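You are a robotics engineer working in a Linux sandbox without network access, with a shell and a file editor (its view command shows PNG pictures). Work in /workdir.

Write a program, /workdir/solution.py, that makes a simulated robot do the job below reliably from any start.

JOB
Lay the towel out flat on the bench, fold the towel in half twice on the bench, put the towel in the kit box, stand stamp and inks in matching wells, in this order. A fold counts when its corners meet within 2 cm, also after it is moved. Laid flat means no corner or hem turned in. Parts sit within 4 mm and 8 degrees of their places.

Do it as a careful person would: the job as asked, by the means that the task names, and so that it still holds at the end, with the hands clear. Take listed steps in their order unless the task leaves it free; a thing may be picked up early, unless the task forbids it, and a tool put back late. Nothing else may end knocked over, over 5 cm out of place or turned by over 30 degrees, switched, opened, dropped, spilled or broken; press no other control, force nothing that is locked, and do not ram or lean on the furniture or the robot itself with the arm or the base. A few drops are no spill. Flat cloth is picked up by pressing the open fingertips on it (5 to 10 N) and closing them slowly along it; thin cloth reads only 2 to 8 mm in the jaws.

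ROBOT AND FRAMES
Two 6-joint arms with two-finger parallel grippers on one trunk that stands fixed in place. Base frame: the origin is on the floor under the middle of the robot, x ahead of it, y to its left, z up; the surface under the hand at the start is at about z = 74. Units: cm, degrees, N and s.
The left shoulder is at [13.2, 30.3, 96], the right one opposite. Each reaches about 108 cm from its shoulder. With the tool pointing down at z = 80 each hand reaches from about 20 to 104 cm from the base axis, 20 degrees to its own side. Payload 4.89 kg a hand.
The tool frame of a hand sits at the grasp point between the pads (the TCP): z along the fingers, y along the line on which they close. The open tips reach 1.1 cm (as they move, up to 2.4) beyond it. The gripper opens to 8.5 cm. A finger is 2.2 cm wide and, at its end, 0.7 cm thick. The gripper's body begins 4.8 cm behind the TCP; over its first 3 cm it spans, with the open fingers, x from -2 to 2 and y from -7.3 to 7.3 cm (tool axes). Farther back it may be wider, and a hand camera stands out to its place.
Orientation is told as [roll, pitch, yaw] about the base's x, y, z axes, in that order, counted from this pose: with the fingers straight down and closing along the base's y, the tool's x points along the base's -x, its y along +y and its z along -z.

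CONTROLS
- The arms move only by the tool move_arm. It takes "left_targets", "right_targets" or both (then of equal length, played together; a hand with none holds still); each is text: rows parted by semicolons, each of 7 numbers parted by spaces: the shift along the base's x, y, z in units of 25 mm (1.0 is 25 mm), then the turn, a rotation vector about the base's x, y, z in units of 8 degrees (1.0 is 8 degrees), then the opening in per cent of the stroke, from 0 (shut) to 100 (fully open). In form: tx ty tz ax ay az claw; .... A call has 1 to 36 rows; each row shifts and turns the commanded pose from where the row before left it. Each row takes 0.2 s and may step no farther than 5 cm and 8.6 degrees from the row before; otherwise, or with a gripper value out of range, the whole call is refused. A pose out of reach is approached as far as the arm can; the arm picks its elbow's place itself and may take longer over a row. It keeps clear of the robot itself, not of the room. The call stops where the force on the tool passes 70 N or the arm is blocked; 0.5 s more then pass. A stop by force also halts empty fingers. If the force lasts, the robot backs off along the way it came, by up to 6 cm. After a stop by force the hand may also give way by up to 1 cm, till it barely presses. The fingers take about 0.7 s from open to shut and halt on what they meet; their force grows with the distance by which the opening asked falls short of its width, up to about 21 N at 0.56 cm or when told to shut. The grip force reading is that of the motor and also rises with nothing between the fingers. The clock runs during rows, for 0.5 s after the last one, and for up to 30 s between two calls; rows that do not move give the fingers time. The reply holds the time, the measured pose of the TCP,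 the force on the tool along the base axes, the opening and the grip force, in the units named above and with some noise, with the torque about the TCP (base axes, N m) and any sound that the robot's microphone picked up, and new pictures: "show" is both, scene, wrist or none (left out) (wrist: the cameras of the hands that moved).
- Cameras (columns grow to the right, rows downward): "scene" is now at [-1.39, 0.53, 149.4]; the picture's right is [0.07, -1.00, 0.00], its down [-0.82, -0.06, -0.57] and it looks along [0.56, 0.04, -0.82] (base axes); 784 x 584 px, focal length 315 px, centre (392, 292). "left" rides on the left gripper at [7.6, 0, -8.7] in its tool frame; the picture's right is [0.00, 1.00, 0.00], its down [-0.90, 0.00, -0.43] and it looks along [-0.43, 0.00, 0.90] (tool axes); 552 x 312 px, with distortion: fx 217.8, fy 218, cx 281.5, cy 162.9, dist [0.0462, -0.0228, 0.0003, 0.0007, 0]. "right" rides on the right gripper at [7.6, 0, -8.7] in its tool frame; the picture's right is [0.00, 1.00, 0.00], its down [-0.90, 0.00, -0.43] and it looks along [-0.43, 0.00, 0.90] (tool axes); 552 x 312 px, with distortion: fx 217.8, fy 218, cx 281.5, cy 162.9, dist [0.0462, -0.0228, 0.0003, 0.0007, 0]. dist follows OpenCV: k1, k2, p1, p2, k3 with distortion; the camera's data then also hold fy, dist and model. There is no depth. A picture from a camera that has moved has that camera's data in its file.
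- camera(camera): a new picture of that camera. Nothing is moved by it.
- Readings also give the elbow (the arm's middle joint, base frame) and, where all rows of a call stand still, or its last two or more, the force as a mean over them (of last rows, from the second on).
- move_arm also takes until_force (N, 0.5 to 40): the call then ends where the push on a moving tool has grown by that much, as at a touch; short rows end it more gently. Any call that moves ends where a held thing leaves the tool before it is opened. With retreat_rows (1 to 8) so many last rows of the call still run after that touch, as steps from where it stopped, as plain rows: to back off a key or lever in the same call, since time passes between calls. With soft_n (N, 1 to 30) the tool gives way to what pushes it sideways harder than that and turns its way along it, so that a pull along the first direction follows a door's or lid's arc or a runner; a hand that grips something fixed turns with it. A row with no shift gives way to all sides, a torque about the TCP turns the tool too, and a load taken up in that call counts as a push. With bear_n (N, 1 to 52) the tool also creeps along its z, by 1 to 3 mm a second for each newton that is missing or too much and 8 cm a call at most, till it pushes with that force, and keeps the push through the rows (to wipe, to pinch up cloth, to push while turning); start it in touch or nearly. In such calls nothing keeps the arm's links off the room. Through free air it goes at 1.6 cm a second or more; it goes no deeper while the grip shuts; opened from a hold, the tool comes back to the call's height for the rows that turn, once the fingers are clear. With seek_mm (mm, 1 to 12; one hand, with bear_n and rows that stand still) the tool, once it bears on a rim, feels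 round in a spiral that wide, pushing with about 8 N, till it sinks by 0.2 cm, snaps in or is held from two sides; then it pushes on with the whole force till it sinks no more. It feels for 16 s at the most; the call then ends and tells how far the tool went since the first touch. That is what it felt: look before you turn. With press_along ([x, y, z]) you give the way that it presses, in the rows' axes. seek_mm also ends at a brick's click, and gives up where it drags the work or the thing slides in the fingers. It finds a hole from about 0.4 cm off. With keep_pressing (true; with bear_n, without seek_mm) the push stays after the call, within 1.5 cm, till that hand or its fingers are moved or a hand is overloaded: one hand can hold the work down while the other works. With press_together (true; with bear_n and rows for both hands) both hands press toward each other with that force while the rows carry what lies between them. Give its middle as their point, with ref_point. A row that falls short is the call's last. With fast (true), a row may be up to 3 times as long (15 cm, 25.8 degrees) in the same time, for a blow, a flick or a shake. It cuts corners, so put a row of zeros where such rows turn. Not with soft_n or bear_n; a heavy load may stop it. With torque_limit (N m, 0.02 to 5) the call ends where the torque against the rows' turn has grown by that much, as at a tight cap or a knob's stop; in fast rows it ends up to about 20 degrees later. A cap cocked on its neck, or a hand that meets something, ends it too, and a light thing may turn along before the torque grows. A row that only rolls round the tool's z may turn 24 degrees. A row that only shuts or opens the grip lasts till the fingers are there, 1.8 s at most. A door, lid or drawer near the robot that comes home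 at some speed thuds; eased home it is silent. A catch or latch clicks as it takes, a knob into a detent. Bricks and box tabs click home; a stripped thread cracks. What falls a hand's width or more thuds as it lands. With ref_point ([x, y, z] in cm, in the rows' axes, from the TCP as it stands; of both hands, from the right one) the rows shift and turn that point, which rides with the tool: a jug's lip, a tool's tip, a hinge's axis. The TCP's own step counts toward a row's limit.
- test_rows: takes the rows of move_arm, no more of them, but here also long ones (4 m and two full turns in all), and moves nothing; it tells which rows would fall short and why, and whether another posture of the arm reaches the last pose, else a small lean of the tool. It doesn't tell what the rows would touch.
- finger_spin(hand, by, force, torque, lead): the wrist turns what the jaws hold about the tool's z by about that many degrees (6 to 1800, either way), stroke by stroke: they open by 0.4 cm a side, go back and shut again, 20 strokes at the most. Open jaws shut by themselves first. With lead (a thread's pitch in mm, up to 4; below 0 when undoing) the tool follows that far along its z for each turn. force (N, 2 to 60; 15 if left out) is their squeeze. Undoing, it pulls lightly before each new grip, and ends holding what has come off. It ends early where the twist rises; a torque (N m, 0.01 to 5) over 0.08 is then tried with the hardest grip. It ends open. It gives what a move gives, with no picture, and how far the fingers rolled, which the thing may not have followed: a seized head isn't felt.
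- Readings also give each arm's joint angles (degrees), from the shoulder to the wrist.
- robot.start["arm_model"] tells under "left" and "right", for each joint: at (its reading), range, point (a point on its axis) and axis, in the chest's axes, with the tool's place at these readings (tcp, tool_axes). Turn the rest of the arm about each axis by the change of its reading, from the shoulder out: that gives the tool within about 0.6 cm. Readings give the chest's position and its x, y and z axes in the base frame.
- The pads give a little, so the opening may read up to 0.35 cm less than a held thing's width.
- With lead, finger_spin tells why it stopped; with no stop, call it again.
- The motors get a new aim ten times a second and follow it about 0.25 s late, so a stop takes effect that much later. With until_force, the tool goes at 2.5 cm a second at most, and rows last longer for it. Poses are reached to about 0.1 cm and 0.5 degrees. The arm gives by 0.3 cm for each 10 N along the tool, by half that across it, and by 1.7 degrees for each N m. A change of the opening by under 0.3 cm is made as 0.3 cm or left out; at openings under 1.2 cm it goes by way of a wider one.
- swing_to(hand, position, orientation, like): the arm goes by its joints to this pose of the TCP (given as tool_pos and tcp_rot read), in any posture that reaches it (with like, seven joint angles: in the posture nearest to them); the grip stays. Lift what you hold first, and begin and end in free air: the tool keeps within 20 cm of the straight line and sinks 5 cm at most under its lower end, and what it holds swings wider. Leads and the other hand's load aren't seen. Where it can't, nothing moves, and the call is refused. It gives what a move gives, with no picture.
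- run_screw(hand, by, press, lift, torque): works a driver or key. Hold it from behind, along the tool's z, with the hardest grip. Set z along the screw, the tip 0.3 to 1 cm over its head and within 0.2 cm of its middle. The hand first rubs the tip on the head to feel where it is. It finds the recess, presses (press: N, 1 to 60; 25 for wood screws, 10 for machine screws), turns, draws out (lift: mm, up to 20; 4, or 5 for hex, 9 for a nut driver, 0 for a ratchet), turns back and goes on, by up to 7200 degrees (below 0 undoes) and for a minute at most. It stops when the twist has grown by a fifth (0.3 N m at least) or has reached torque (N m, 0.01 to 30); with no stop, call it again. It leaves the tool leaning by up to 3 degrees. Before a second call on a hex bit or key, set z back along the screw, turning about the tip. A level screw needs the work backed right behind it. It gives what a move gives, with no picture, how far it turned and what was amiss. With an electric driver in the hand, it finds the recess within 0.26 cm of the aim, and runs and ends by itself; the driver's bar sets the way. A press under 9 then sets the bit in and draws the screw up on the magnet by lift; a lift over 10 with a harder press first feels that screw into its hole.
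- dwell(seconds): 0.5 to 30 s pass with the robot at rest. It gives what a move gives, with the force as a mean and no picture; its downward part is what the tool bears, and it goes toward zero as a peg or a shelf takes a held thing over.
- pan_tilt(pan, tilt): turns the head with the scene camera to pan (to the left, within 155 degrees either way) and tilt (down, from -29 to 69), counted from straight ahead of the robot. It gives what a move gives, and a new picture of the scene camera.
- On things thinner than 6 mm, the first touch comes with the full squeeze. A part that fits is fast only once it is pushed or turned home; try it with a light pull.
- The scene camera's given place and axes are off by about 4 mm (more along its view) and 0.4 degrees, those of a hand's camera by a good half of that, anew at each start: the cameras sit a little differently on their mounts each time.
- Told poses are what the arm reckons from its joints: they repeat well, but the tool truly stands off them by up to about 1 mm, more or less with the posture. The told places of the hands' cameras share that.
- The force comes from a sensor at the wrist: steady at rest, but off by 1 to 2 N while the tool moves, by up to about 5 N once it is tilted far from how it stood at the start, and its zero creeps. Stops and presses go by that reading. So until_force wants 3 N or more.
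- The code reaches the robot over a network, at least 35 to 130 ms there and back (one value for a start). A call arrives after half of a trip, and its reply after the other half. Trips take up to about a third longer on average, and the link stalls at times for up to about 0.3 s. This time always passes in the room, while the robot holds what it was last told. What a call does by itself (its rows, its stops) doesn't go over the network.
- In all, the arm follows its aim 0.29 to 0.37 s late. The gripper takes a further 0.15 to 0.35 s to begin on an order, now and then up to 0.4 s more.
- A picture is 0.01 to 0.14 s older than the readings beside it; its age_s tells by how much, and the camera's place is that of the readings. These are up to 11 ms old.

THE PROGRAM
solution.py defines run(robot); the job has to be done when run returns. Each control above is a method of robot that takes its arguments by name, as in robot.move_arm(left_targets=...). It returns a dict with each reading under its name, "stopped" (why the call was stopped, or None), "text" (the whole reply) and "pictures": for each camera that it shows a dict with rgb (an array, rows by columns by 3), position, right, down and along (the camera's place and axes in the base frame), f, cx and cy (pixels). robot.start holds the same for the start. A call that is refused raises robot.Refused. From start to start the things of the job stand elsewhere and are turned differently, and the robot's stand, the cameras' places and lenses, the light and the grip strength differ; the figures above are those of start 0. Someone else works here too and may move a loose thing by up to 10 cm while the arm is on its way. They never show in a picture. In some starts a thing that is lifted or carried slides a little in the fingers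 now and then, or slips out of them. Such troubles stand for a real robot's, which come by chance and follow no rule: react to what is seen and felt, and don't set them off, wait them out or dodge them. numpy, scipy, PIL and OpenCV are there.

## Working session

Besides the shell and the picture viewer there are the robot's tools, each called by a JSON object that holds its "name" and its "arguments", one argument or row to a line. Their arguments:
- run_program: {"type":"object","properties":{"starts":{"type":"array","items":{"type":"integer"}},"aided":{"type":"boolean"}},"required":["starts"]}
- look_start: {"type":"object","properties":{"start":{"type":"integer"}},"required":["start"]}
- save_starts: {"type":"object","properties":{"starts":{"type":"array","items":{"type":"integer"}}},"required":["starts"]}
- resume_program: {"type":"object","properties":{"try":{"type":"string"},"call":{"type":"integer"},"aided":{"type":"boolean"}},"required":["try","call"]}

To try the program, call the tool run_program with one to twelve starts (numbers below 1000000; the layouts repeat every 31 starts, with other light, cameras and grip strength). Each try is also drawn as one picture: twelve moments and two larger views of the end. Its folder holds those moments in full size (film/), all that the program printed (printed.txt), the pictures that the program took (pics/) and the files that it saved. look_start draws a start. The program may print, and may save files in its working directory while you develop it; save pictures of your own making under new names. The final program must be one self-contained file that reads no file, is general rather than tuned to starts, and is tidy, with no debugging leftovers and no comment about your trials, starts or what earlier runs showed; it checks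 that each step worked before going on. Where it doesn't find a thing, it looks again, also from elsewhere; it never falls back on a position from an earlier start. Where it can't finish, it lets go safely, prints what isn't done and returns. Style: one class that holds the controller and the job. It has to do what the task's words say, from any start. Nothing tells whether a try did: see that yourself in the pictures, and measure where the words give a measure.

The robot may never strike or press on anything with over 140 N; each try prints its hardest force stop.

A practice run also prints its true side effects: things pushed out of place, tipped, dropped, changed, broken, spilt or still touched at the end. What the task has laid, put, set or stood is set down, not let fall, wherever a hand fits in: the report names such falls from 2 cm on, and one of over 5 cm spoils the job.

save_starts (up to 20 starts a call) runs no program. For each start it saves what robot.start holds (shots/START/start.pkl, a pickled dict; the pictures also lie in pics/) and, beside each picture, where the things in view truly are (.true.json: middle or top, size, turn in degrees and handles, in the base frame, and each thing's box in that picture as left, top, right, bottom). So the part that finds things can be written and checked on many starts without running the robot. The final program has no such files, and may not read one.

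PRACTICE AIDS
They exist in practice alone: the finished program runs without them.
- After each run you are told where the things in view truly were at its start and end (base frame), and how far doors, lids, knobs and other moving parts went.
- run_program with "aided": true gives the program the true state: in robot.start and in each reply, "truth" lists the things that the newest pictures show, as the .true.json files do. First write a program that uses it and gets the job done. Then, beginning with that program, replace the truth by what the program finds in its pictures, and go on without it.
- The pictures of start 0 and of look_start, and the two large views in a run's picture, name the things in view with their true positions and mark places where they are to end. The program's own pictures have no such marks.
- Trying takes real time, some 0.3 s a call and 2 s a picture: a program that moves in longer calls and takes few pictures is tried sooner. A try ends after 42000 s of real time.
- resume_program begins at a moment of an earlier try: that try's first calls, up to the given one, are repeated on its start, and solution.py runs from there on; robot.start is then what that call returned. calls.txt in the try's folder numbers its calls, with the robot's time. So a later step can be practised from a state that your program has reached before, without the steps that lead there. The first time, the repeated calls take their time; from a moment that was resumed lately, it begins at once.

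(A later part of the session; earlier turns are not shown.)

{"name": "run_program", "arguments": {
  "starts": [0,1,3,4,7,9,12,16,17,22,26,29],
  "aided": true
}}

```text
start 0: the program ran to its end; ended at 831 s after 394 calls; force stops 0; side effects: none; picture: runs/045_start0/film.png
truly, at the start (base frame, cm): towel middle [58.6, 82.1, 76.2], its own corners [[53.9, 94.4, 74.1], [63.9, 83.2, 74.1], [48.6, 74.0, 74.4], [61.6, 92.4, 74.1]], 18% lying open; bench top [67.3, 15.5, 74.0], turned -90.0 degrees; kit box top [43.8, 23.8, 74.5], turned -90.0 degrees; dot stamp middle [47.8, -0.6, 77.6], turned -175.0 degrees; red ink pot middle [54.4, -0.1, 76.9], turned -85.0 degrees; yellow ink pot middle [41.2, -1.1, 76.9], turned -85.0 degrees; green ink pot middle [34.6, -1.6, 76.9], turned -85.0 degrees; blue ink pot middle [60.9, 0.5, 76.9], turned -85.0 degrees; ink tray middle [47.8, -0.6, 74.5], turned -85.0 degrees; kit box middle [43.8, 20.5, 75.8], turned -90.0 degrees
truly, at the end (base frame, cm): towel middle [82.9, 2.2, 74.2], its own corners [[99.6, 25.7, 74.9], [98.3, -19.6, 74.1], [65.8, -21.0, 74.3], [65.4, 24.7, 74.3]], 98% lying open; bench top [67.3, 15.5, 74.0], turned -90.0 degrees; kit box top [43.8, 23.8, 74.5], turned -90.0 degrees; dot stamp middle [47.8, -0.6, 77.6], turned -175.0 degrees; red ink pot middle [54.4, -0.1, 76.9], turned -85.0 degrees; yellow ink pot middle [41.2, -1.1, 76.9], turned -85.0 degrees; green ink pot middle [34.6, -1.6, 76.9], turned -85.0 degrees; blue ink pot middle [60.9, 0.5, 76.9], turned -85.0 degrees
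EXC <run_path>.Late

start 1: the program ran to its end; ended at 984 s after 491 calls; force stops 0; side effects: none; picture: runs/045_start1/film.png
truly, at the start (base frame, cm): towel middle [75.6, 25.4, 76.8], its own corners [[71.7, 38.5, 74.1], [82.8, 27.7, 74.1], [62.9, 14.8, 74.1], [74.1, 34.4, 78.4]], 15% lying open; bench top [82.3, -29.5, 74.0], turned -90.0 degrees; kit box top [58.8, -21.2, 74.5], turned -90.0 degrees; dot stamp middle [59.9, -47.3, 77.6], turned -177.0 degrees; red ink pot middle [66.5, -47.0, 76.9], turned -87.0 degrees; yellow ink pot middle [53.4, -47.7, 76.9], turned -87.0 degrees; green ink pot middle [46.8, -48.0, 76.9], turned -87.0 degrees; blue ink pot middle [73.1, -46.6, 76.9], turned -87.0 degrees; ink tray middle [59.9, -47.3, 74.5], turned -87.0 degrees; kit box middle [58.8, -24.5, 75.8], turned -90.0 degrees
truly, at the end (base frame, cm): towel middle [58.7, -21.8, 75.0], its own corners [[45.9, -29.0, 74.7], [59.8, -16.8, 76.5], [48.6, -29.9, 76.6], [45.9, -28.4, 75.0]], 26% lying open; bench top [82.3, -29.5, 74.0], turned -90.0 degrees; kit box top [59.1, -22.3, 74.5], turned -92.0 degrees; dot stamp middle [59.9, -47.3, 77.6], turned -177.0 degrees; red ink pot middle [66.5, -47.0, 76.9], turned -87.0 degrees; yellow ink pot middle [53.4, -47.7, 76.9], turned -87.0 degrees; green ink pot middle [46.8, -48.0, 76.9], turned -87.0 degrees; blue ink pot middle [73.1, -46.6, 76.9], turned -87.0 degrees; kit box middle [59.0, -25.6, 75.8], turned -92.0 degrees; ink tray middle [59.9, -47.3, 74.5], turned -87.0 degrees
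EXC <run_path>.Late

start 3: the program ran to its end; ended at 823 s after 316 calls; force stops 0; side effects: none; picture: runs/045_start3/film.png
truly, at the start (base frame, cm): towel middle [79.0, 38.4, 76.7], its own corners [[74.9, 51.4, 74.1], [85.2, 40.2, 74.1], [67.4, 31.9, 74.1], [78.8, 51.9, 77.3]], 17% lying open; bench top [82.3, -19.5, 74.0], turned -90.0 degrees; kit box top [58.8, -11.2, 74.5], turned -90.0 degrees; dot stamp middle [59.2, -36.7, 77.8], turned 178.0 degrees; red ink pot middle [67.3, -35.8, 76.9], turned -55.0 degrees; yellow ink pot middle [53.2, -38.3, 76.9], turned -82.0 degrees; green ink pot middle [46.7, -39.2, 76.9], turned -82.0 degrees; blue ink pot middle [72.8, -35.6, 76.9], turned -82.0 degrees; ink tray middle [59.8, -37.4, 74.5], turned -82.0 degrees; kit box middle [58.8, -14.5, 75.8], turned -90.0 degrees
truly, at the end (base frame, cm): towel middle [65.5, 30.0, 74.3], its own corners [[84.5, 8.1, 74.1], [77.6, 54.6, 74.6], [51.6, 51.4, 74.2], [50.9, 7.3, 75.1]], 90% lying open; bench top [82.3, -19.5, 74.0], turned -90.0 degrees; kit box top [58.8, -11.2, 74.5], turned -90.0 degrees; dot stamp middle [59.2, -36.7, 77.8], turned 178.0 degrees; red ink pot middle [67.3, -35.8, 76.9], turned -55.0 degrees; yellow ink pot middle [53.2, -38.3, 76.9], turned -82.0 degrees; green ink pot middle [46.7, -39.2, 76.9], turned -82.0 degrees; blue ink pot middle [72.8, -35.6, 76.9], turned -82.0 degrees; kit box middle [58.8, -14.5, 75.8], turned -90.0 degrees
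EXC <run_path>.Late

start 4: the program ran to its end; ended at 804 s after 308 calls; force stops 0; side effects: none; picture: runs/045_start4/film.png
truly, at the start (base frame, cm): towel middle [75.1, 41.6, 76.3], its own corners [[68.3, 52.7, 74.1], [80.9, 44.3, 74.1], [68.9, 32.4, 74.1], [69.4, 52.3, 74.3]], 17% lying open; bench top [87.3, -14.5, 74.0], turned -90.0 degrees; kit box top [63.8, -6.2, 74.5], turned -90.0 degrees; dot stamp middle [68.7, -31.5, 77.6], turned -172.0 degrees; red ink pot middle [75.2, -30.6, 76.9], turned -82.0 degrees; yellow ink pot middle [62.2, -32.4, 76.9], turned -82.0 degrees; green ink pot middle [55.6, -33.3, 76.9], turned -82.0 degrees; blue ink pot middle [81.8, -29.7, 76.9], turned -82.0 degrees; ink tray middle [68.7, -31.5, 74.5], turned -82.0 degrees; kit box middle [63.8, -9.5, 75.8], turned -90.0 degrees
truly, at the end (base frame, cm): towel middle [69.1, 34.2, 74.2], its own corners [[51.2, 54.8, 75.1], [53.9, 12.1, 74.1], [87.5, 11.8, 74.1], [79.4, 53.1, 74.1]], 94% lying open; bench top [87.3, -14.5, 74.0], turned -90.0 degrees; kit box top [63.8, -6.2, 74.5], turned -90.0 degrees; dot stamp middle [68.7, -31.5, 77.6], turned -172.0 degrees; red ink pot middle [75.2, -30.6, 76.9], turned -82.0 degrees; yellow ink pot middle [62.2, -32.4, 76.9], turned -82.0 degrees; green ink pot middle [55.6, -33.3, 76.9], turned -82.0 degrees; blue ink pot middle [81.8, -29.7, 76.9], turned -82.0 degrees; kit box middle [63.8, -9.5, 75.8], turned -90.0 degrees
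EXC <run_path>.Late

start 7: the program ran to its end; ended at 849 s after 330 calls; force stops 0; side effects: none; picture: runs/045_start7/film.png
truly, at the start (base frame, cm): towel middle [60.6, 33.3, 76.6], its own corners [[58.7, 46.6, 74.1], [66.7, 32.7, 74.1], [50.8, 26.0, 74.1], [65.0, 42.7, 76.1]], 16% lying open; bench top [77.3, -24.5, 74.0], turned -90.0 degrees; kit box top [53.8, -16.2, 74.5], turned -90.0 degrees; dot stamp middle [56.8, -43.5, 77.6], turned -176.0 degrees; red ink pot middle [63.4, -43.1, 76.9], turned -86.0 degrees; yellow ink pot middle [50.3, -44.0, 76.9], turned -86.0 degrees; green ink pot middle [43.7, -44.4, 76.9], turned -86.0 degrees; blue ink pot middle [70.0, -42.6, 76.9], turned -86.0 degrees; ink tray middle [56.8, -43.5, 74.5], turned -86.0 degrees; kit box middle [53.8, -19.5, 75.8], turned -90.0 degrees; yellow t-shirt middle [72.0, -82.5, 76.2], its own corners (two of the hem, then the upper outer ends) [[67.0, -84.8, 74.3], [72.4, -81.9, 74.2], [75.3, -88.7, 74.1], [67.6, -71.0, 74.1]], the middle of its top edge [76.6, -79.0, 74.2], 22% lying open
truly, at the end (base frame, cm): towel middle [62.7, 24.3, 74.6], its own corners [[53.9, -2.9, 75.2], [78.9, 31.7, 76.6], [53.5, 51.4, 75.3], [74.1, 14.6, 74.1]], 54% lying open; bench top [77.3, -24.5, 74.0], turned -90.0 degrees; kit box top [53.8, -16.2, 74.5], turned -90.0 degrees; dot stamp middle [56.8, -43.5, 77.6], turned -176.0 degrees; red ink pot middle [63.4, -43.1, 76.9], turned -86.0 degrees; yellow ink pot middle [50.3, -44.0, 76.9], turned -86.0 degrees; green ink pot middle [43.7, -44.4, 76.9], turned -86.0 degrees; blue ink pot middle [70.0, -42.6, 76.9], turned -86.0 degrees; kit box middle [53.8, -19.5, 75.8], turned -90.0 degrees; ink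 tray middle [56.8, -43.5, 74.5], turned -86.0 degrees
EXC <run_path>.Late

start 9: the program ran to its end; ended at 877 s after 423 calls; force stops 0; side effects: none; picture: runs/045_start9/film.png
truly, at the start (base frame, cm): towel middle [85.5, 32.2, 76.3], its own corners [[83.5, 45.6, 74.1], [91.1, 31.8, 74.1], [71.7, 26.9, 74.1], [89.0, 45.1, 74.7]], 20% lying open; bench top [92.3, -29.5, 74.0], turned -90.0 degrees; kit box top [68.8, -21.2, 74.5], turned -90.0 degrees; dot stamp middle [72.2, -46.4, 77.6], turned -174.0 degrees; red ink pot middle [78.7, -45.6, 76.9], turned -84.0 degrees; yellow ink pot middle [65.6, -47.1, 76.9], turned -84.0 degrees; green ink pot middle [59.1, -47.8, 76.9], turned -84.0 degrees; blue ink pot middle [85.3, -44.9, 76.9], turned -84.0 degrees; kit box middle [68.8, -24.5, 75.8], turned -90.0 degrees; ink tray middle [72.2, -46.4, 74.5], turned -84.0 degrees
truly, at the end (base frame, cm): towel middle [68.8, -22.2, 75.3], its own corners [[57.3, -14.4, 75.4], [58.3, -13.4, 74.6], [66.8, -31.8, 74.6], [57.8, -11.9, 75.8]], 26% lying open; bench top [92.3, -29.5, 74.0], turned -90.0 degrees; kit box top [68.8, -21.2, 74.5], turned -90.0 degrees; dot stamp middle [72.2, -46.4, 77.6], turned -174.0 degrees; red ink pot middle [78.7, -45.6, 76.9], turned -84.0 degrees; yellow ink pot middle [65.6, -47.1, 76.9], turned -84.0 degrees; green ink pot middle [59.1, -47.8, 76.9], turned -84.0 degrees; blue ink pot middle [85.3, -44.9, 76.9], turned -84.0 degrees; kit box middle [68.8, -24.5, 75.8], turned -90.0 degrees; ink tray middle [72.2, -46.4, 74.5], turned -84.0 degrees
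EXC <run_path>.Late

start 12: the program ran to its end; ended at 803 s after 387 calls; force stops 0; side effects: none; picture: runs/045_start12/film.png
truly, at the start (base frame, cm): towel middle [57.1, 67.9, 76.3], its own corners [[51.2, 80.2, 74.1], [62.8, 69.7, 74.1], [49.2, 58.2, 74.5], [58.3, 79.4, 75.4]], 19% lying open; bench top [62.3, 10.5, 74.0], turned -90.0 degrees; kit box top [38.8, 18.8, 74.5], turned -90.0 degrees; dot stamp middle [40.7, -8.0, 77.6], turned -177.0 degrees; red ink pot middle [47.3, -7.6, 76.9], turned -87.0 degrees; yellow ink pot middle [34.1, -8.3, 76.9], turned -87.0 degrees; green ink pot middle [27.5, -8.6, 76.9], turned -87.0 degrees; blue ink pot middle [53.9, -7.3, 76.9], turned -87.0 degrees; kit box middle [38.8, 15.5, 75.8], turned -90.0 degrees; ink tray middle [40.7, -8.0, 74.5], turned -87.0 degrees
truly, at the end (base frame, cm): towel middle [76.1, 25.3, 74.1], its own corners [[92.9, 49.0, 74.1], [93.3, 2.0, 74.4], [59.0, 2.0, 74.1], [59.8, 47.3, 76.0]], 100% lying open; bench top [62.3, 10.5, 74.0], turned -90.0 degrees; kit box top [38.8, 18.8, 74.5], turned -90.0 degrees; dot stamp middle [40.7, -8.0, 77.6], turned -177.0 degrees; red ink pot middle [47.3, -7.6, 76.9], turned -87.0 degrees; yellow ink pot middle [34.1, -8.3, 76.9], turned -87.0 degrees; green ink pot middle [27.5, -8.6, 76.9], turned -87.0 degrees; blue ink pot middle [53.9, -7.3, 76.9], turned -87.0 degrees; kit box middle [38.8, 15.5, 75.8], turned -90.0 degrees; ink tray middle [40.7, -8.0, 74.5], turned -87.0 degrees
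EXC <run_path>.Late

start 16: the program ran to its end; ended at 844 s after 426 calls; force stops 0; side effects: none; picture: runs/045_start16/film.png
truly, at the start (base frame, cm): towel middle [68.4, 85.1, 77.0], its own corners [[62.0, 96.3, 74.1], [74.4, 87.3, 74.1], [59.4, 74.8, 74.1], [69.8, 95.5, 79.1]], 14% lying open; bench top [72.3, 20.5, 74.0], turned -90.0 degrees; kit box top [48.8, 28.8, 74.5], turned -90.0 degrees; dot stamp middle [53.6, 0.7, 77.6], turned 176.0 degrees; red ink pot middle [60.2, 0.2, 76.9], turned -94.0 degrees; yellow ink pot middle [47.0, 1.2, 76.9], turned -94.0 degrees; green ink pot middle [40.4, 1.6, 76.9], turned -94.0 degrees; blue ink pot middle [66.8, -0.2, 76.9], turned -94.0 degrees; ink tray middle [53.6, 0.7, 74.5], turned -94.0 degrees; kit box middle [48.8, 25.5, 75.8], turned -90.0 degrees
truly, at the end (base frame, cm): towel middle [47.7, 27.6, 75.4], its own corners [[45.1, 19.4, 79.2], [45.9, 21.1, 76.2], [60.4, 37.0, 76.1], [60.6, 37.4, 74.6]], 27% lying open; bench top [72.3, 20.5, 74.0], turned -90.0 degrees; kit box top [48.8, 28.8, 74.5], turned -90.0 degrees; dot stamp middle [53.6, 0.7, 77.6], turned 176.0 degrees; red ink pot middle [60.2, 0.2, 76.9], turned -94.0 degrees; yellow ink pot middle [47.0, 1.2, 76.9], turned -94.0 degrees; green ink pot middle [40.4, 1.6, 76.9], turned -94.0 degrees; blue ink pot middle [66.8, -0.2, 76.9], turned -94.0 degrees; kit box middle [48.8, 25.5, 75.8], turned -90.0 degrees; yellow t-shirt middle [67.0, -37.5, 76.2], its own corners (two of the hem, then the upper outer ends) [[61.9, -39.8, 74.3], [67.4, -36.9, 74.2], [70.2, -43.7, 74.1], [62.6, -26.0, 74.1]], the middle of its top edge [71.5, -34.0, 74.2], 22% lying open; ink tray middle [53.6, 0.7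, 74.5], turned -94.0 degrees
EXC <run_path>.Late

start 17: the program ran to its end; ended at 811 s after 351 calls; force stops 0; side effects: none; picture: runs/045_start17/film.png
truly, at the start (base frame, cm): towel middle [94.3, 36.6, 76.5], its own corners [[89.0, 48.9, 74.2], [100.1, 38.1, 74.1], [84.3, 32.8, 74.1], [95.1, 47.9, 77.5]], 19% lying open; bench top [102.3, -19.5, 74.0], turned -90.0 degrees; kit box top [78.8, -11.2, 74.5], turned -90.0 degrees; dot stamp middle [82.3, -36.9, 77.6], turned 173.0 degrees; red ink pot middle [88.9, -37.7, 76.9], turned -97.0 degrees; yellow ink pot middle [75.8, -36.0, 76.9], turned -97.0 degrees; green ink pot middle [69.3, -35.2, 76.9], turned -97.0 degrees; blue ink pot middle [95.2, -37.4, 76.9], turned -163.0 degrees; ink tray middle [82.3, -36.9, 74.5], turned -97.0 degrees; kit box middle [78.8, -14.5, 75.8], turned -90.0 degrees
truly, at the end (base frame, cm): towel middle [87.9, 28.6, 74.2], its own corners [[100.0, 3.6, 76.0], [103.6, 46.3, 74.2], [75.0, 53.6, 74.1], [67.8, 10.1, 75.3]], 96% lying open; bench top [102.3, -19.5, 74.0], turned -90.0 degrees; kit box top [78.8, -11.2, 74.5], turned -90.0 degrees; red ink pot middle [88.9, -37.7, 76.9], turned -97.0 degrees; blue ink pot middle [95.2, -37.4, 76.9], turned -163.0 degrees; kit box middle [78.8, -14.5, 75.8], turned -90.0 degrees
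EXC <run_path>.Late

start 22: the program ran to its end; ended at 829 s after 415 calls; force stops 0; side effects: none; picture: runs/045_start22/film.png
truly, at the start (base frame, cm): towel middle [74.1, 66.5, 76.9], its own corners [[65.5, 76.5, 74.1], [79.3, 69.9, 74.2], [66.8, 53.8, 74.1], [70.6, 76.8, 79.0]], 16% lying open; bench top [77.3, 10.5, 74.0], turned -90.0 degrees; kit box top [53.8, 18.8, 74.5], turned -90.0 degrees; dot stamp middle [54.7, -8.7, 77.6], turned 175.0 degrees; red ink pot middle [61.3, -9.2, 76.9], turned -95.0 degrees; yellow ink pot middle [48.2, -8.1, 76.9], turned -95.0 degrees; green ink pot middle [41.6, -7.6, 76.9], turned -95.0 degrees; blue ink pot middle [66.9, -8.7, 76.9], turned -12.0 degrees; ink tray middle [54.7, -8.7, 74.5], turned -95.0 degrees; kit box middle [53.8, 15.5, 75.8], turned -90.0 degrees
truly, at the end (base frame, cm): towel middle [78.4, -13.1, 75.6], its own corners [[86.5, -5.0, 74.2], [84.8, -14.5, 75.6], [83.9, -15.2, 74.4], [84.0, -4.4, 75.1]], 18% lying open; bench top [77.3, 10.5, 74.0], turned -90.0 degrees; kit box top [53.8, 18.8, 74.5], turned -90.0 degrees; dot stamp middle [54.7, -8.7, 77.6], turned 175.0 degrees; red ink pot middle [61.3, -9.2, 76.9], turned -95.0 degrees; yellow ink pot middle [48.2, -8.1, 76.9], turned -95.0 degrees; green ink pot middle [41.6, -7.6, 76.9], turned -95.0 degrees; blue ink pot middle [66.9, -8.7, 76.9], turned -12.0 degrees; yellow t-shirt middle [72.0, -47.5, 76.2], its own corners (two of the hem, then the upper outer ends) [[66.9, -49.8, 74.3], [72.4, -46.9, 74.2], [75.2, -53.7, 74.1], [67.6, -36.0, 74.1]], the middle of its top edge [76.5, -44.0, 74.2], 22% lying open; ink tray middle [54.7, -8.7, 74.5], turned -95.0 degrees
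EXC <run_path>.Late

start 26: the program ran to its end; ended at 852 s after 382 calls; force stops 0; side effects: none; picture: runs/045_start26/film.png
truly, at the start (base frame, cm): towel middle [58.1, 37.4, 76.6], its own corners [[52.1, 49.3, 74.1], [64.3, 38.7, 74.1], [48.5, 27.5, 74.1], [56.6, 47.9, 75.9]], 17% lying open; bench top [72.3, -19.5, 74.0], turned -90.0 degrees; kit box top [48.8, -11.2, 74.5], turned -90.0 degrees; dot stamp middle [50.6, -39.1, 77.6], turned 180.0 degrees; red ink pot middle [57.2, -39.1, 76.9], turned -90.0 degrees; yellow ink pot middle [43.7, -40.0, 76.9], turned 153.0 degrees; green ink pot middle [37.4, -39.0, 76.9], turned -90.0 degrees; blue ink pot middle [63.8, -39.1, 76.9], turned -90.0 degrees; ink tray middle [50.6, -39.1, 74.5], turned -90.0 degrees; kit box middle [48.8, -14.5, 75.8], turned -90.0 degrees; yellow t-shirt middle [67.0, -77.5, 76.2], its own corners (two of the hem, then the upper outer ends) [[61.9, -79.8, 74.3], [67.4, -76.9, 74.2], [70.2, -83.7, 74.1], [62.6, -66.0, 74.1]], the middle of its top edge [71.5, -74.0, 74.2], 22% lying open
truly, at the end (base frame, cm): towel middle [74.8, 27.7, 74.3], its own corners [[91.5, 50.3, 74.1], [88.1, 4.0, 75.0], [60.1, 7.3, 77.0], [66.0, 50.6, 74.6]], 81% lying open; bench top [72.3, -19.5, 74.0], turned -90.0 degrees; kit box top [48.8, -11.2, 74.5], turned -90.0 degrees; dot stamp middle [50.6, -39.1, 77.6], turned 180.0 degrees; red ink pot middle [57.2, -39.1, 76.9], turned -90.0 degrees; yellow ink pot middle [43.7, -40.0, 76.9], turned 153.0 degrees; green ink pot middle [37.4, -39.0, 76.9], turned -90.0 degrees; blue ink pot middle [63.8, -39.1, 76.9], turned -90.0 degrees; kit box middle [48.8, -14.5, 75.8], turned -90.0 degrees
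EXC <run_path>.Late

start 29: the program ran to its end; ended at 831 s after 417 calls; force stops 0; side effects: none; picture: runs/045_start29/film.png
truly, at the start (base frame, cm): towel middle [75.5, 8.5, 76.5], its own corners [[66.1, 18.9, 74.1], [80.6, 13.0, 74.1], [66.6, -3.4, 74.1], [73.0, 19.3, 76.6]], 18% lying open; bench top [87.3, -54.5, 74.0], turned -90.0 degrees; kit box top [63.8, -46.2, 74.5], turned -90.0 degrees; dot stamp middle [68.6, -71.1, 77.6], turned -175.0 degrees; red ink pot middle [76.4, -71.1, 76.9], turned -84.0 degrees; yellow ink pot middle [62.0, -71.6, 76.9], turned -85.0 degrees; green ink pot middle [55.4, -72.2, 76.9], turned -85.0 degrees; blue ink pot middle [81.7, -70.1, 76.9], turned -85.0 degrees; kit box middle [63.8, -49.5, 75.8], turned -90.0 degrees; ink tray middle [68.6, -71.1, 74.5], turned -85.0 degrees
truly, at the end (base frame, cm): towel middle [64.5, -4.0, 74.2], its own corners [[75.6, 18.7, 74.4], [75.4, -25.9, 74.1], [70.9, -26.2, 74.3], [65.0, 19.0, 75.2]], 60% lying open; bench top [87.3, -54.5, 74.0], turned -90.0 degrees; kit box top [63.8, -46.2, 74.5], turned -90.0 degrees; kit box middle [63.8, -49.5, 75.8], turned -90.0 degrees
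EXC <run_path>.Late
```

```bash
cd /workdir; for s in 0 1 3 4 7 9 12 16 17 22 26 29; do echo "== $s"; grep -E '>> (FLAT|ERR|BOXED|GAP (f1.rel|f2.see|f2.rel|bx.see|bx.rel)|w )' runs/045_start$s/log.txt | grep -v ", 0) ('r', [0-9.]*, 0)" | sed "s/>> //; s/GAP //; s/[(),']//g" | awk '{printf "%s | ", $0} END {print ""}' | sed 's/\[\[[^|]*\]\]//g; s/ top [0-9.]*//g; s#0[0-9]/[0-9][0-9] ##g'; done
```

```text
== 0
FLAT 193 410 bites 3.0 3.4 | w l 0.04 2.6 2 r 0.2 2.6 2 | w l 0.04 0 | f1.rel 208 33.2 31.8 [-33.2 0.9 -0.9] [-31.4 4.2 3.1] | w l 0.23 3.0 2 | f1.rel 230 1.4 0.4 [1.0 -0.6 0.8] [-0.3 -0.2 0.1] | f2.see 237 1.4 0.5 [1.3 -0.1 0.6] [-0.4 -0.2 0.1] | w l 1.15 3.0 13 r 1.21 3.0 28 | f2.rel 261 1.4 26.4 1.2 25.9 26.7 2.2  | bx.see 268 1.4 26.4 1.2 25.9 26.7 2.2  | bx.see 275 1.4 26.4 1.2 25.9 26.7 2.2  | ERR 275 the folded towel could not be picked up |     j.phase=; shape=j.lay_flat; j.bites2j.bites4=3.04.04.63.44.43.84.64.25.04.64.05.05.6[k+k0%3]; logFLATj.nroundj.state[time]bitesj.bites2[0]j.bites4[0] | 
== 1
FLAT 230 480 bites 3.0 3.4 | w l 0.15 2.6 2 r 0.19 2.6 2 | f1.rel 255 0.9 1.0 [-0.8 -0.3 -0.3] [0.7 0.7 0.0] | f2.see 257 0.9 1.0 [-0.8 -0.3 -0.3] [0.7 0.7 0.0] | w l 0.34 3.0 14 r 1.06 3.0 29 | f2.rel 281 0.9 1.0 1.8 2.5 2.1 1.8  | bx.see 288 0.9 1.0 1.8 2.5 2.1 1.8  | w l 0.3 3.4 22 r 0.42 3.4 5 | bx.rel 303 1.2 19.6 1.8 20.9 20.0 1.7  | bx.see 308 1.2 19.6 1.8 20.9 20.0 1.7  | BOXED 308 617 | FLAT 395 817 bites 3.8 4.2 | w l 0.19 2.6 2 r 0.19 2.6 2 | f1.rel 420 0.8 0.6 [0.3 -0.7 0.2] [0.4 0.5 -0.1] | f2.see 422 0.8 0.6 [0.3 -0.7 0.2] [0.4 0.5 -0.1] | w l 0.27 3.8 21 r 0.19 3.8 14 | f2.rel 439 0.4 0.7 [-0.3 -0.2 0.1] [0.4 0.6 0.0] | f2.see 441 0.4 0.7 [-0.3 -0.2 0.1] [0.4 0.6 0.0] | w l 0.65 4.6 21 r 0.49 4.6 14 | f2.rel 465 1.3 0.7 3.0 3.0 2.5 3.6  | bx.see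 471 1.3 0.7 3.0 3.0 2.5 3.6  | w l 0.68 4.2 15 r 1.25 4.2 4 | bx.rel 486 0.7 17.2 18.6 3.5 3.4 18.2  | bx.see 491 0.7 17.2 18.6 3.5 3.4 18.2  | BOXED 491 984 | 
== 3
    j.phase=; shape=j.lay_flat; j.bites2j.bites4=3.04.04.63.44.43.84.64.25.04.64.05.05.6[k+k0%3]; logFLATj.nroundj.state[time]bitesj.bites2[0]j.bites4[0] | 
== 4
    j.phase=; shape=j.lay_flat; j.bites2j.bites4=3.04.04.63.44.43.84.64.25.04.64.05.05.6[k+k0%3]; logFLATj.nroundj.state[time]bitesj.bites2[0]j.bites4[0] | 
== 7
    j.phase=; shape=j.lay_flat; j.bites2j.bites4=3.04.04.63.44.43.84.64.25.04.64.05.05.6[k+k0%3]; logFLATj.nroundj.state[time]bitesj.bites2[0]j.bites4[0] | 
== 9
FLAT 63 128 bites 4.6 5.0 | w l 0.16 2.6 2 r 0.75 2.6 2 | f1.rel 88 1.7 1.0 [-0.8 0.7 1.3] [-0.6 -0.8 0.2] | f2.see 98 0.9 1.0 [-0.4 0.5 0.7] [-0.6 -0.8 0.2] | w l 0.36 4.6 7 r 0.99 4.6 28 | f2.rel 122 2.1 0.9 1.7 2.9 1.8 2.3  | bx.see 128 2.1 0.9 1.7 2.9 1.8 2.3  | w l 0.47 5.0 21 r 0.65 5.0 14 | bx.rel 143 2.3 0.6 3.1 3.5 3.6 3.4  | bx.see 147 2.3 0.6 3.1 3.5 3.6 3.4  | BOXED 147 276 | FLAT 346 746 bites 3.0 3.4 | w l 0.23 2.6 2 r 0.21 2.6 2 | f1.rel 371 2.3 0.9 [-2.3 0.2 0.4] [-0.5 -0.7 0.0] | f2.see 373 2.3 0.9 [-2.3 0.2 0.4] [-0.5 -0.7 0.0] | w l 0.39 3.0 14 r 0.6 3.0 21 | f2.rel 397 2.2 0.8 2.2 2.6 2.6 2.1  | bx.see 403 2.2 0.8 2.2 2.6 2.6 2.1  | w l 0.31 3.4 15 r 0.31 3.4 22 | bx.rel 419 2.6 20.3 1.6 21.9 19.8 2.0  | bx.see 423 2.6 20.3 1.6 21.9 19.8 2.0  | BOXED 423 877 | 
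== 12
FLAT 104 212 bites 3.8 4.2 | w l 0.16 2.6 2 r 0.19 2.6 2 | f1.rel 129 0.7 0.3 [0.7 -0.1 0.0] [-0.2 0.2 -0.1] | f2.see 131 0.7 0.3 [0.7 -0.1 0.0] [-0.2 0.2 -0.1] | f2.see 139 0.7 0.3 [0.7 -0.1 0.0] [-0.2 0.2 -0.1] | w l 0.43 4.6 14 r 1.16 4.6 28 | f2.rel 163 2.8 0.3 2.3 1.2 2.1 0.9  | bx.see 169 2.8 0.3 2.3 1.2 2.1 0.9  | w l 0.57 4.2 21 r 0.32 4.2 18 | bx.rel 184 2.2 27.7 [0.1 1.5 -1.6] [-17.7 -21.3 1.7] | bx.see 189 2.2 27.7 [0.1 1.5 -1.6] [-17.7 -21.3 1.7] | ERR 189 the towels corners dont meet |     j.phase=; shape=j.lay_flat; j.bites2j.bites4=3.04.04.63.44.43.84.64.25.04.64.05.05.6[k+k0%3]; logFLATj.nroundj.state[time]bitesj.bites2[0]j.bites4[0] | 
== 16
FLAT 90 176 bites 4.6 5.0 | w l 0.19 2.6 2 r 0.19 2.6 2 | f1.rel 115 1.5 1.4 [-0.8 -1.0 0.7] [-0.8 1.1 0.4] | f2.see 117 1.5 1.4 [-0.8 -1.0 0.7] [-0.8 1.1 0.4] | f2.see 125 1.5 1.4 [-0.8 -1.0 0.7] [-0.8 1.1 0.4] | ERR 131 the end of the folded towel could not be pinched | FLAT 337 682 bites 3.0 3.4 | w l 0.16 2.6 2 r 0.29 2.6 2 | f1.rel 362 2.1 1.2 [0.7 -1.7 -1.1] [0.6 0.1 -1.0] | f2.see 371 1.5 1.2 [0.2 -1.2 -0.9] [0.6 0.1 -1.0] | w l 0.64 3.0 21 r 0.45 3.0 21 | f2.rel 395 1.1 21.0 21.5 1.1 1.7 20.8  | bx.see 402 1.1 21.0 21.5 1.1 1.7 20.8  | w l 0.45 3.4 15 r 0.38 3.4 28 | bx.rel 417 24.2 21.5 3.5 1.6 23.5 22.0  | bx.see 422 24.2 21.5 3.5 1.6 23.5 22.0  | ERR 422 the towel hangs over the wall of the box | 
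== 17
    j.phase=; shape=j.lay_flat; j.bites2j.bites4=3.04.04.63.44.43.84.64.25.04.64.05.05.6[k+k0%3]; logFLATj.nroundj.state[time]bitesj.bites2[0]j.bites4[0] | 
== 22
FLAT 110 221 bites 3.8 4.2 | w l 0.76 2.6 2 r 0.0 2.6 2 | w r 0.0 0 | f1.rel 125 33.0 33.0 [32.8 3.3 -1.6] [33.0 0.6 -1.2] | w r 0.2 3.0 2 | f1.rel 147 1.5 0.3 [0.6 1.0 -1.0] [-0.2 -0.2 -0.1] | f2.see 154 1.1 0.3 [0.4 0.6 -0.8] [-0.2 -0.2 -0.1] | w l 0.48 3.8 14 r 0.31 3.8 23 | ERR 168 stopped in row 18 right hand: the held thing left the tool; the commanded pose is now the measured | FLAT 328 661 bites 4.6 5.0 | w l 0.25 2.6 2 r 0.2 2.6 2 | f1.rel 353 2.4 0.6 [1.4 1.4 -1.4] [0.6 0.0 -0.1] | f2.see 360 2.4 0.7 [1.2 1.6 -1.4] [0.7 0.0 -0.1] | f2.see 368 2.4 0.7 [1.2 1.6 -1.4] [0.7 0.0 -0.1] | ERR 374 the end of the folded towel could not be pinched |     j.phase=; shape=j.lay_flat; j.bites2j.bites4=3.04.04.63.44.43.84.64.25.04.64.05.05.6[k+k0%3]; logFLATj.nroundj.state[time]bitesj.bites2[0]j.bites4[0] | 
== 26
FLAT 173 385 bites 3.0 3.4 | w l 0.11 2.6 2 r 0.14 2.6 2 | w l 0.11 0 | f1.rel 188 29.0 33.5 [28.9 0.7 -1.9] [33.3 3.5 -0.6] | w l 0.14 3.0 2 | f1.rel 210 2.9 0.8 [2.8 -0.8 -0.4] [-0.3 0.1 -0.7] | f2.see 212 2.9 0.8 [2.8 -0.8 -0.4] [-0.3 0.1 -0.7] | f2.see 220 2.9 0.8 [2.8 -0.8 -0.4] [-0.3 0.1 -0.7] | f2.see 228 2.9 0.8 [2.8 -0.8 -0.4] [-0.3 0.1 -0.7] | ERR 234 the end of the folded towel could not be pinched |     j.phase=; shape=j.lay_flat; j.bites2j.bites4=3.04.04.63.44.43.84.64.25.04.64.05.05.6[k+k0%3]; logFLATj.nroundj.state[time]bitesj.bites2[0]j.bites4[0] | 
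== 29
FLAT 139 270 bites 4.6 5.0 | w l 0.11 2.6 2 r 0.15 2.6 2 | w l 0.11 0 | f1.rel 154 33.9 31.5 [33.9 0.5 -0.6] [31.5 -1.1 -0.6] | w l 0.25 3.0 2 | f1.rel 176 1.5 2.0 [-1.3 0.6 -0.5] [-0.5 -0.5 -1.9] | f2.see 185 1.7 1.2 [-1.7 -0.1 0.0] [-1.0 -0.1 -0.7] | w l 0.44 4.6 7 r 0.36 4.6 28 | f2.rel 209 1.8 4.3 3.0 2.5 2.8 4.3  | bx.see 215 1.8 4.3 3.0 2.5 2.8 4.3  | w l 0.36 5.0 21 r 0.44 5.0 14 | bx.rel 230 11.2 3.8 [1.2 10.9 2.4] [-3.3 0.6 -1.7] | bx.see 234 11.2 3.8 [1.2 10.9 2.4] [-3.3 0.6 -1.7] | BOXED 234 436 | FLAT 393 791 bites 3.0 3.4 | w l 0.25 2.6 2 r 0.15 2.6 2 | ERR 412 stopped in row 7 right hand: the held thing left the tool; the commanded pose is now the measured  | 
```

```bash
cd /workdir; cat > dev/ly.py <<'E'
# corners by layer (bottom first), relative to the nearest hand: (out, toward hems' outside, z)
import sys,glob,re; sys.path.insert(0,'dev'); from off import *
for pre in sys.argv[1:]:
  for run in sorted(glob.glob('runs/'+pre+'*'),key=lambda r:int(r.split('start')[1])):
    R={r[0]:r for r in recs(run)}; L=open(run+'/log.txt').read().split('\n'); KK=lambda n:np.array(R[n][3]['towel']['own_corners'])
    j=KitJob(SimpleNamespace(start=R[0][2]))
    for l in L:
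        if l.startswith('>> FLAT'): print('==',run[5:8],run[14:],l[8:])
        if l.startswith('>> ERR'): print(l[3:60])
        if not l.startswith('>> GAP'): continue
        tag,n=l.split()[2],int(l.split()[3]); K=KK(n); j.state.update(R[n][2]); P={h:j.pose(h) for h in HANDS}
        D=np.array([np.linalg.norm(K[:,:2]-P[h][:2],axis=1) for h in HANDS])
        if tag=='f1.pin': m1=np.argsort(K[:,0])[:2]
        if tag=='f2.pin':
            m2=np.argsort(D.min(0))[:2]; order=sorted(range(4),key=lambda k:(3-(k in m1)) if k in m2 else (k in m1))
        if tag in('f2.pin','bx.pin'): h=HANDS[D.min(1).argmin()]
        if tag in('f2.pin','bx.pin','f2.hold','bx.hold'):
            v=j.unit((P[h]-P[OTHER[h]])[:2]); u=j.leftward(v); u*=np.sign(u@(P[h][:2]-R[n][3]['towel']['centre'][:2])); A=np.array([[*u,0],[*v,0],[0,0,1]]); O=np.append(P[h][:2],74.1)
        if tag in('f2.pin','bx.pin','f2.hold','bx.hold','f2.rel','bx.rel','f2.br'):
            Q=((K-O)@A.T)[order]; Q=Q[2:] if tag=='f2.pin' else Q
            print('%-7s'%tag,n,' '.join('%4.1f,%4.1f,%3.1f'%tuple(k) for k in Q),*([h[0],j.width(h),j.width(OTHER[h]),'lean',(P[h][4:6]@A[:2,:2].T).round(),'z%.1f'%(P[h][2]-74.1)] if tag[-3:] in('pin','old') else ['=%.1f/%.1f'%(np.linalg.norm((Q[:,None]-Q)[...,:2],axis=2).max(),np.linalg.norm(Q[:,None]-Q,axis=2).max())]),*([order[2:]] if tag=='f2.pin' else []))
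E
python3 dev/ly.py 045; grep -h SIGHT runs/045_start{1,9}/log.txt | head -14
```

```text
== 045 0 193 410 bites 3.0 3.4
f2.pin  250  0.9, 2.9,2.7  1.3, 2.3,2.5 r 1.21 1.15 lean [ -4. -28.] z1.6 [1, 2]
f2.hold 259  2.4, 2.0,0.6  2.2, 3.3,1.1 -0.4, 2.5,3.9 -14.9,-17.3,1.5 r 1.21 0.95 lean [-11. -13.] z1.9
f2.rel  261  3.7, 2.4,0.5  3.6, 3.6,1.2  2.6, 3.8,1.8 -11.7,-18.3,1.4 =26.7/26.7
ERR 275 the folded towel could not be picked up
== 045 1 230 480 bites 3.0 3.4
f2.pin  270  0.3, 2.3,1.5  0.9, 2.9,1.1 l 0.34 1.06 lean [ -3. -14.] z1.4 [0, 3]
f2.hold 279  2.7, 2.3,0.1  2.1, 2.8,0.0 -0.2, 2.4,1.7 -0.9, 3.1,1.5 l 0.34 1.06 lean [-43. -23.] z1.9
f2.rel  281  2.7, 2.3,0.0  2.0, 3.0,0.1  1.7, 2.6,1.8  1.5, 3.5,1.7 =1.8/2.5
bx.pin  295  2.0, 1.2,0.0  0.2, 1.5,1.3  0.3, 1.4,2.9  0.2, 2.3,2.9 r 0.42 0.3 lean [-6.  0.] z1.3
bx.hold 301 -5.2,-17.2,0.5  0.4, 1.4,1.4  0.7, 1.2,3.6  0.5, 2.6,3.7 r 0.34 0.3 lean [-20.   1.] z2.1
bx.rel  303 -5.2,-17.2,0.5  0.7, 1.5,0.5  2.1, 1.3,1.6  1.7, 2.4,1.4 =20.8/20.9
== 045 1 395 817 bites 3.8 4.2
f2.pin  435  0.1, 1.2,4.0  0.2, 1.1,3.6 l 0.27 0.19 lean [ -3. -21.] z1.5 [3, 0]
f2.hold 437 -43.1, 3.4,0.9 -42.5, 3.0,0.9  0.1, 1.2,4.0  0.2, 1.1,3.6 l 0.27 0.19 lean [ -3. -21.] z1.5
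f2.rel  439 -43.1, 3.4,0.9 -42.5, 3.0,0.9  3.4, 2.3,0.3  3.6, 2.0,0.4 =46.7/46.7
f2.pin  454  0.2, 1.3,1.6  0.3, 1.8,2.0 l 0.65 0.49 lean [ -3. -21.] z1.4 [3, 0]
f2.hold 463  4.0, 3.4,0.8  3.5, 3.0,0.9  0.2, 1.3,2.1  0.5, 1.8,2.5 l 0.65 0.3 lean [-44. -21.] z1.9
f2.rel  465  4.0, 3.5,0.0  3.6, 3.0,0.2  2.1, 0.9,1.8  3.1, 1.6,2.2 =3.2/3.6
bx.pin  478  0.5, 1.7,1.5  0.5, 1.8,1.7 -0.2,-0.4,4.2 -0.2, 0.3,5.1 r 1.25 0.68 lean [-6. -0.] z1.2
bx.hold 484 -8.8,-12.2,1.9 -0.1, 1.5,2.5  1.4,-1.2,5.0  1.9,-0.3,5.4 r 0.53 0.65 lean [-28.   8.] z2.2
bx.rel  486 -8.8,-11.9,2.4  2.0, 1.6,2.5  4.7, 0.2,0.9  4.7, 0.8,0.6 =18.5/18.6
== 045 9 63 128 bites 4.6 5.0
f2.pin  111  0.2, 2.2,2.4  0.1, 2.3,0.9 l 0.36 0.99 lean [-3. -7.] z1.1 [0, 3]
f2.hold 120  4.0, 2.7,0.0  3.2, 2.2,0.2  1.0, 2.2,3.0  0.0, 2.3,1.9 l 0.36 0.96 lean [-44.  -7.] z1.9
f2.rel  122  4.0, 2.7,0.0  3.3, 2.2,0.2  3.9, 2.3,1.8  1.8, 2.5,1.9 =2.2/2.9
bx.pin  135  0.4, 1.8,0.4  0.2, 2.0,1.4  0.6, 2.1,5.5  0.2, 1.9,4.5 l 0.47 0.65 lean [ -6. -21.] z1.5
bx.hold 141  0.6, 1.4,0.5  0.2, 1.9,1.5  1.7, 2.6,5.5  1.1, 2.6,4.5 l 0.44 0.6 lean [-20. -29.] z2.1
bx.rel  143  1.4, 2.0,0.5  2.0, 2.1,0.5  4.4, 2.2,2.5  2.5, 2.7,3.8 =3.0/3.6
== 045 9 346 746 bites 3.0 3.4
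f2.pin  386  0.2, 1.4,1.4  0.8, 3.1,1.4 l 0.39 0.6 lean [ -3. -14.] z1.3 [0, 3]
f2.hold 395  2.3, 3.0,0.1  1.5, 2.6,0.2  0.1, 1.5,2.0 -0.8, 2.9,2.4 l 0.39 0.57 lean [-44. -15.] z1.8
f2.rel  397  2.2, 3.1,0.0  1.5, 2.6,0.2  1.9, 1.3,1.9  0.7, 3.1,2.1 =2.2/2.6
bx.pin  410  1.0, 2.6,0.5  0.2, 1.6,2.1  0.3,-0.0,3.6  0.4, 1.8,4.5 l 0.31 0.31 lean [ -7. -14.] z1.3
bx.hold 417 -7.4,-16.6,0.5  0.3, 1.8,2.4  0.8, 0.3,4.2  1.0, 2.8,4.5 l 0.29 0.31 lean [-21. -22.] z2.1
bx.rel  419 -7.3,-16.6,0.5  1.3, 1.8,0.5  2.3, 0.8,1.3  1.8, 3.3,1.7 =21.8/21.9
== 045 12 104 212 bites 3.8 4.2
f2.pin  152  0.2, 0.6,4.0  0.7, 2.8,1.1 l 0.43 1.16 lean [ -3. -14.] z1.2 [3, 0]
f2.hold 161  3.9, 2.7,0.0  3.7, 2.9,0.1  1.9, 0.5,3.9 -0.2, 2.9,2.1 l 0.43 1.0 lean [-44. -14.] z1.8
f2.rel  163  3.9, 2.7,0.0  3.7, 2.9,0.1  4.6, 2.2,0.2  2.5, 2.9,1.8 =2.3/2.8
bx.pin  176  3.2, 2.3,0.0  0.2, 2.6,1.0  0.3, 1.5,1.6  0.2, 2.6,3.8 l 0.57 0.32 lean [ -7. -21.] z1.5
bx.hold 182 -17.1,-18.7,3.8 -0.1, 2.7,2.0  0.1, 1.4,2.4  1.4, 2.5,4.3 l 0.41 0.32 lean [-28. -13.] z2.1
bx.rel  184 -17.0,-18.7,4.0  0.8, 2.5,2.3  3.4, 1.8,2.2  3.5, 3.3,0.6 =30.1/30.3
ERR 189 the towel's corners don't meet
== 045 16 90 176 bites 4.6 5.0
ERR 131 the end of the folded towel could not be pinched
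== 045 16 337 682 bites 3.0 3.4
f2.pin  384  0.6, 2.6,2.6  1.8, 3.2,0.7 l 0.64 0.45 lean [ -4. -21.] z1.5 [2, 1]
f2.hold 393  3.3, 2.9,0.0  2.1, 2.9,0.9  0.5, 2.4,3.2 -10.9,-13.0,1.8 l 0.29 0.38 lean [-19. -16.] z1.9
f2.rel  395  3.3, 2.8,0.0  2.2, 3.0,0.2  2.3, 3.1,1.3 -11.1,-13.0,1.5 =21.4/21.5
bx.pin  409  0.2, 2.1,1.2  0.8, 2.9,1.6  0.6, 2.5,3.9 -11.3,-12.6,1.5 l 0.45 0.38 lean [ -6. -14.] z1.3
bx.hold 415 -12.8,-14.9,5.1  0.5, 2.9,1.4  1.1, 2.8,4.2 -11.9,-13.2,2.2 l 0.35 0.35 lean [-19. -22.] z2.1
bx.rel  417 -12.8,-14.9,5.1  2.8, 3.0,0.5  2.6, 2.6,2.0 -12.0,-13.2,2.1 =23.8/24.2
ERR 422 the towel hangs over the wall of the box
== 045 22 110 221 bites 3.8 4.2
f2.pin  167  0.3, 0.8,3.0  0.6, 2.7,1.0 l 0.48 0.31 lean [ -4. -14.] z1.3 [3, 0]
ERR 168 stopped in row 18 (right hand): the held thing le
== 045 22 328 661 bites 4.6 5.0
ERR 374 the end of the folded towel could not be pinched
== 045 26 173 385 bites 3.0 3.4
ERR 234 the end of the folded towel could not be pinched
== 045 29 139 270 bites 4.6 5.0
f2.pin  198  0.2, 2.7,2.6  1.1,-0.9,0.4 r 0.36 0.44 lean [ -3. -28.] z1.5 [2, 1]
f2.hold 207  3.9, 1.5,0.0  4.0, 3.3,0.0  0.4, 2.3,3.5 -1.6,-0.9,0.8 r 0.32 0.4 lean [-19. -14.] z1.9
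f2.rel  209  4.6, 1.7,0.0  4.6, 3.5,0.0  7.0, 3.1,0.5  4.9,-0.1,2.5 =3.8/4.3
bx.pin  222  1.0, 0.3,0.0 -0.2, 1.8,1.4  0.1, 1.5,2.2  0.3, 0.5,4.0 r 0.44 0.36 lean [ -5. -14.] z1.5
bx.hold 228 -14.6,-16.3,4.1 -13.1,-5.3,1.6  0.4, 1.7,2.7  0.8, 0.6,4.6 r 0.44 0.32 lean [-21. -22.] z2.2
bx.rel  230 -14.5,-16.2,4.0 -13.1,-5.3,1.6  0.9, 1.8,2.5  4.2, 1.1,0.8 =25.5/25.7
== 045 29 393 791 bites 3.0 3.4
ERR 412 stopped in row 7 (right hand): the held thing lef
>> SIGHT 244 [1.3, -1.4] [[-0.6, 0.0]]
>> SIGHT 245 [-0.4, -1.0] [[-0.2, -0.2]]
>> SIGHT 247 [-0.0, -0.0] [[-0.6, 0.0]]
>> SIGHT 248 [0.0, -0.0] [[-0.2, -0.3]]
>> SIGHT 273 [1.2, -1.0] [[-1.0, -0.4], [-0.2, -0.9]]
>> SIGHT 276 [-0.0, -0.0] [[-1.0, -0.4], [-0.3, -0.9]]
>> SIGHT 409 [2.1, 0.3] [[-0.2, -0.3]]
>> SIGHT 410 [1.3, 0.6] [[-0.3, -0.5]]
>> SIGHT 412 [0.2, 0.1] [[-0.1, -0.2]]
>> SIGHT 413 [-0.3, 0.2] [[-0.2, -0.5]]
>> SIGHT 457 [1.4, 0.4] [[-0.7, 0.3], [-1.2, -0.2]]
>> SIGHT 460 [-0.0, 0.0] [[-0.7, 0.3], [-1.2, -0.2]]
>> SIGHT 77 [2.5, 0.3] [[-0.2, -0.5]]
>> SIGHT 78 [1.9, 0.3] [[0.1, 0.2]]
```

```bash
cd /workdir; cat > dev/cr.py <<'E'
# crops of raw pictures round the corner stack: cr.py COLS run:call:call ...
import sys,re; sys.path.insert(0,'dev')
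from off import *
T=[]
for spec in sys.argv[2:]:
    run,*ns=spec.split(':')
    for n in map(int,ns):
        j,p=replay(run,n); im=np.clip((p.rgb-150)*1.5+140,0,255).astype(np.uint8)[...,::-1].copy()
        K=np.array(j.truth['towel']['own_corners']); k=K[np.argsort(np.linalg.norm(K[:,None]-K,axis=2).sum(1)+np.linalg.norm(K-p.position,axis=1))[0]]
        c=j.project(p,k); f=320/(17*218/np.linalg.norm(k-p.position)); M=np.array([[f,0,160-f*c[0]],[0,f,120-f*c[1]]])
        im=cv2.warpAffine(im,M,(320,240),flags=cv2.INTER_CUBIC)
        for i,k in enumerate(K):
            u=j.project(p,k)
            if np.isfinite(u).all(): cv2.circle(im,tuple(int(x) for x in M@[*u,1]),2,[(0,0,255),(0,200,0),(255,0,255),(0,140,255)][i],-1)
        cv2.putText(im,f'{run[9:]}/{n}',(3,14),0,.5,(0,0,255)); T.append(im)
sheet(T,int(sys.argv[1]))
E
rm -f tmp/a.png; python3 dev/cr.py 4 045_start1:269:278:279:288 045_start9:110:119:120:128 045_start12:151:160:161:169
```

```text
(no output)
```

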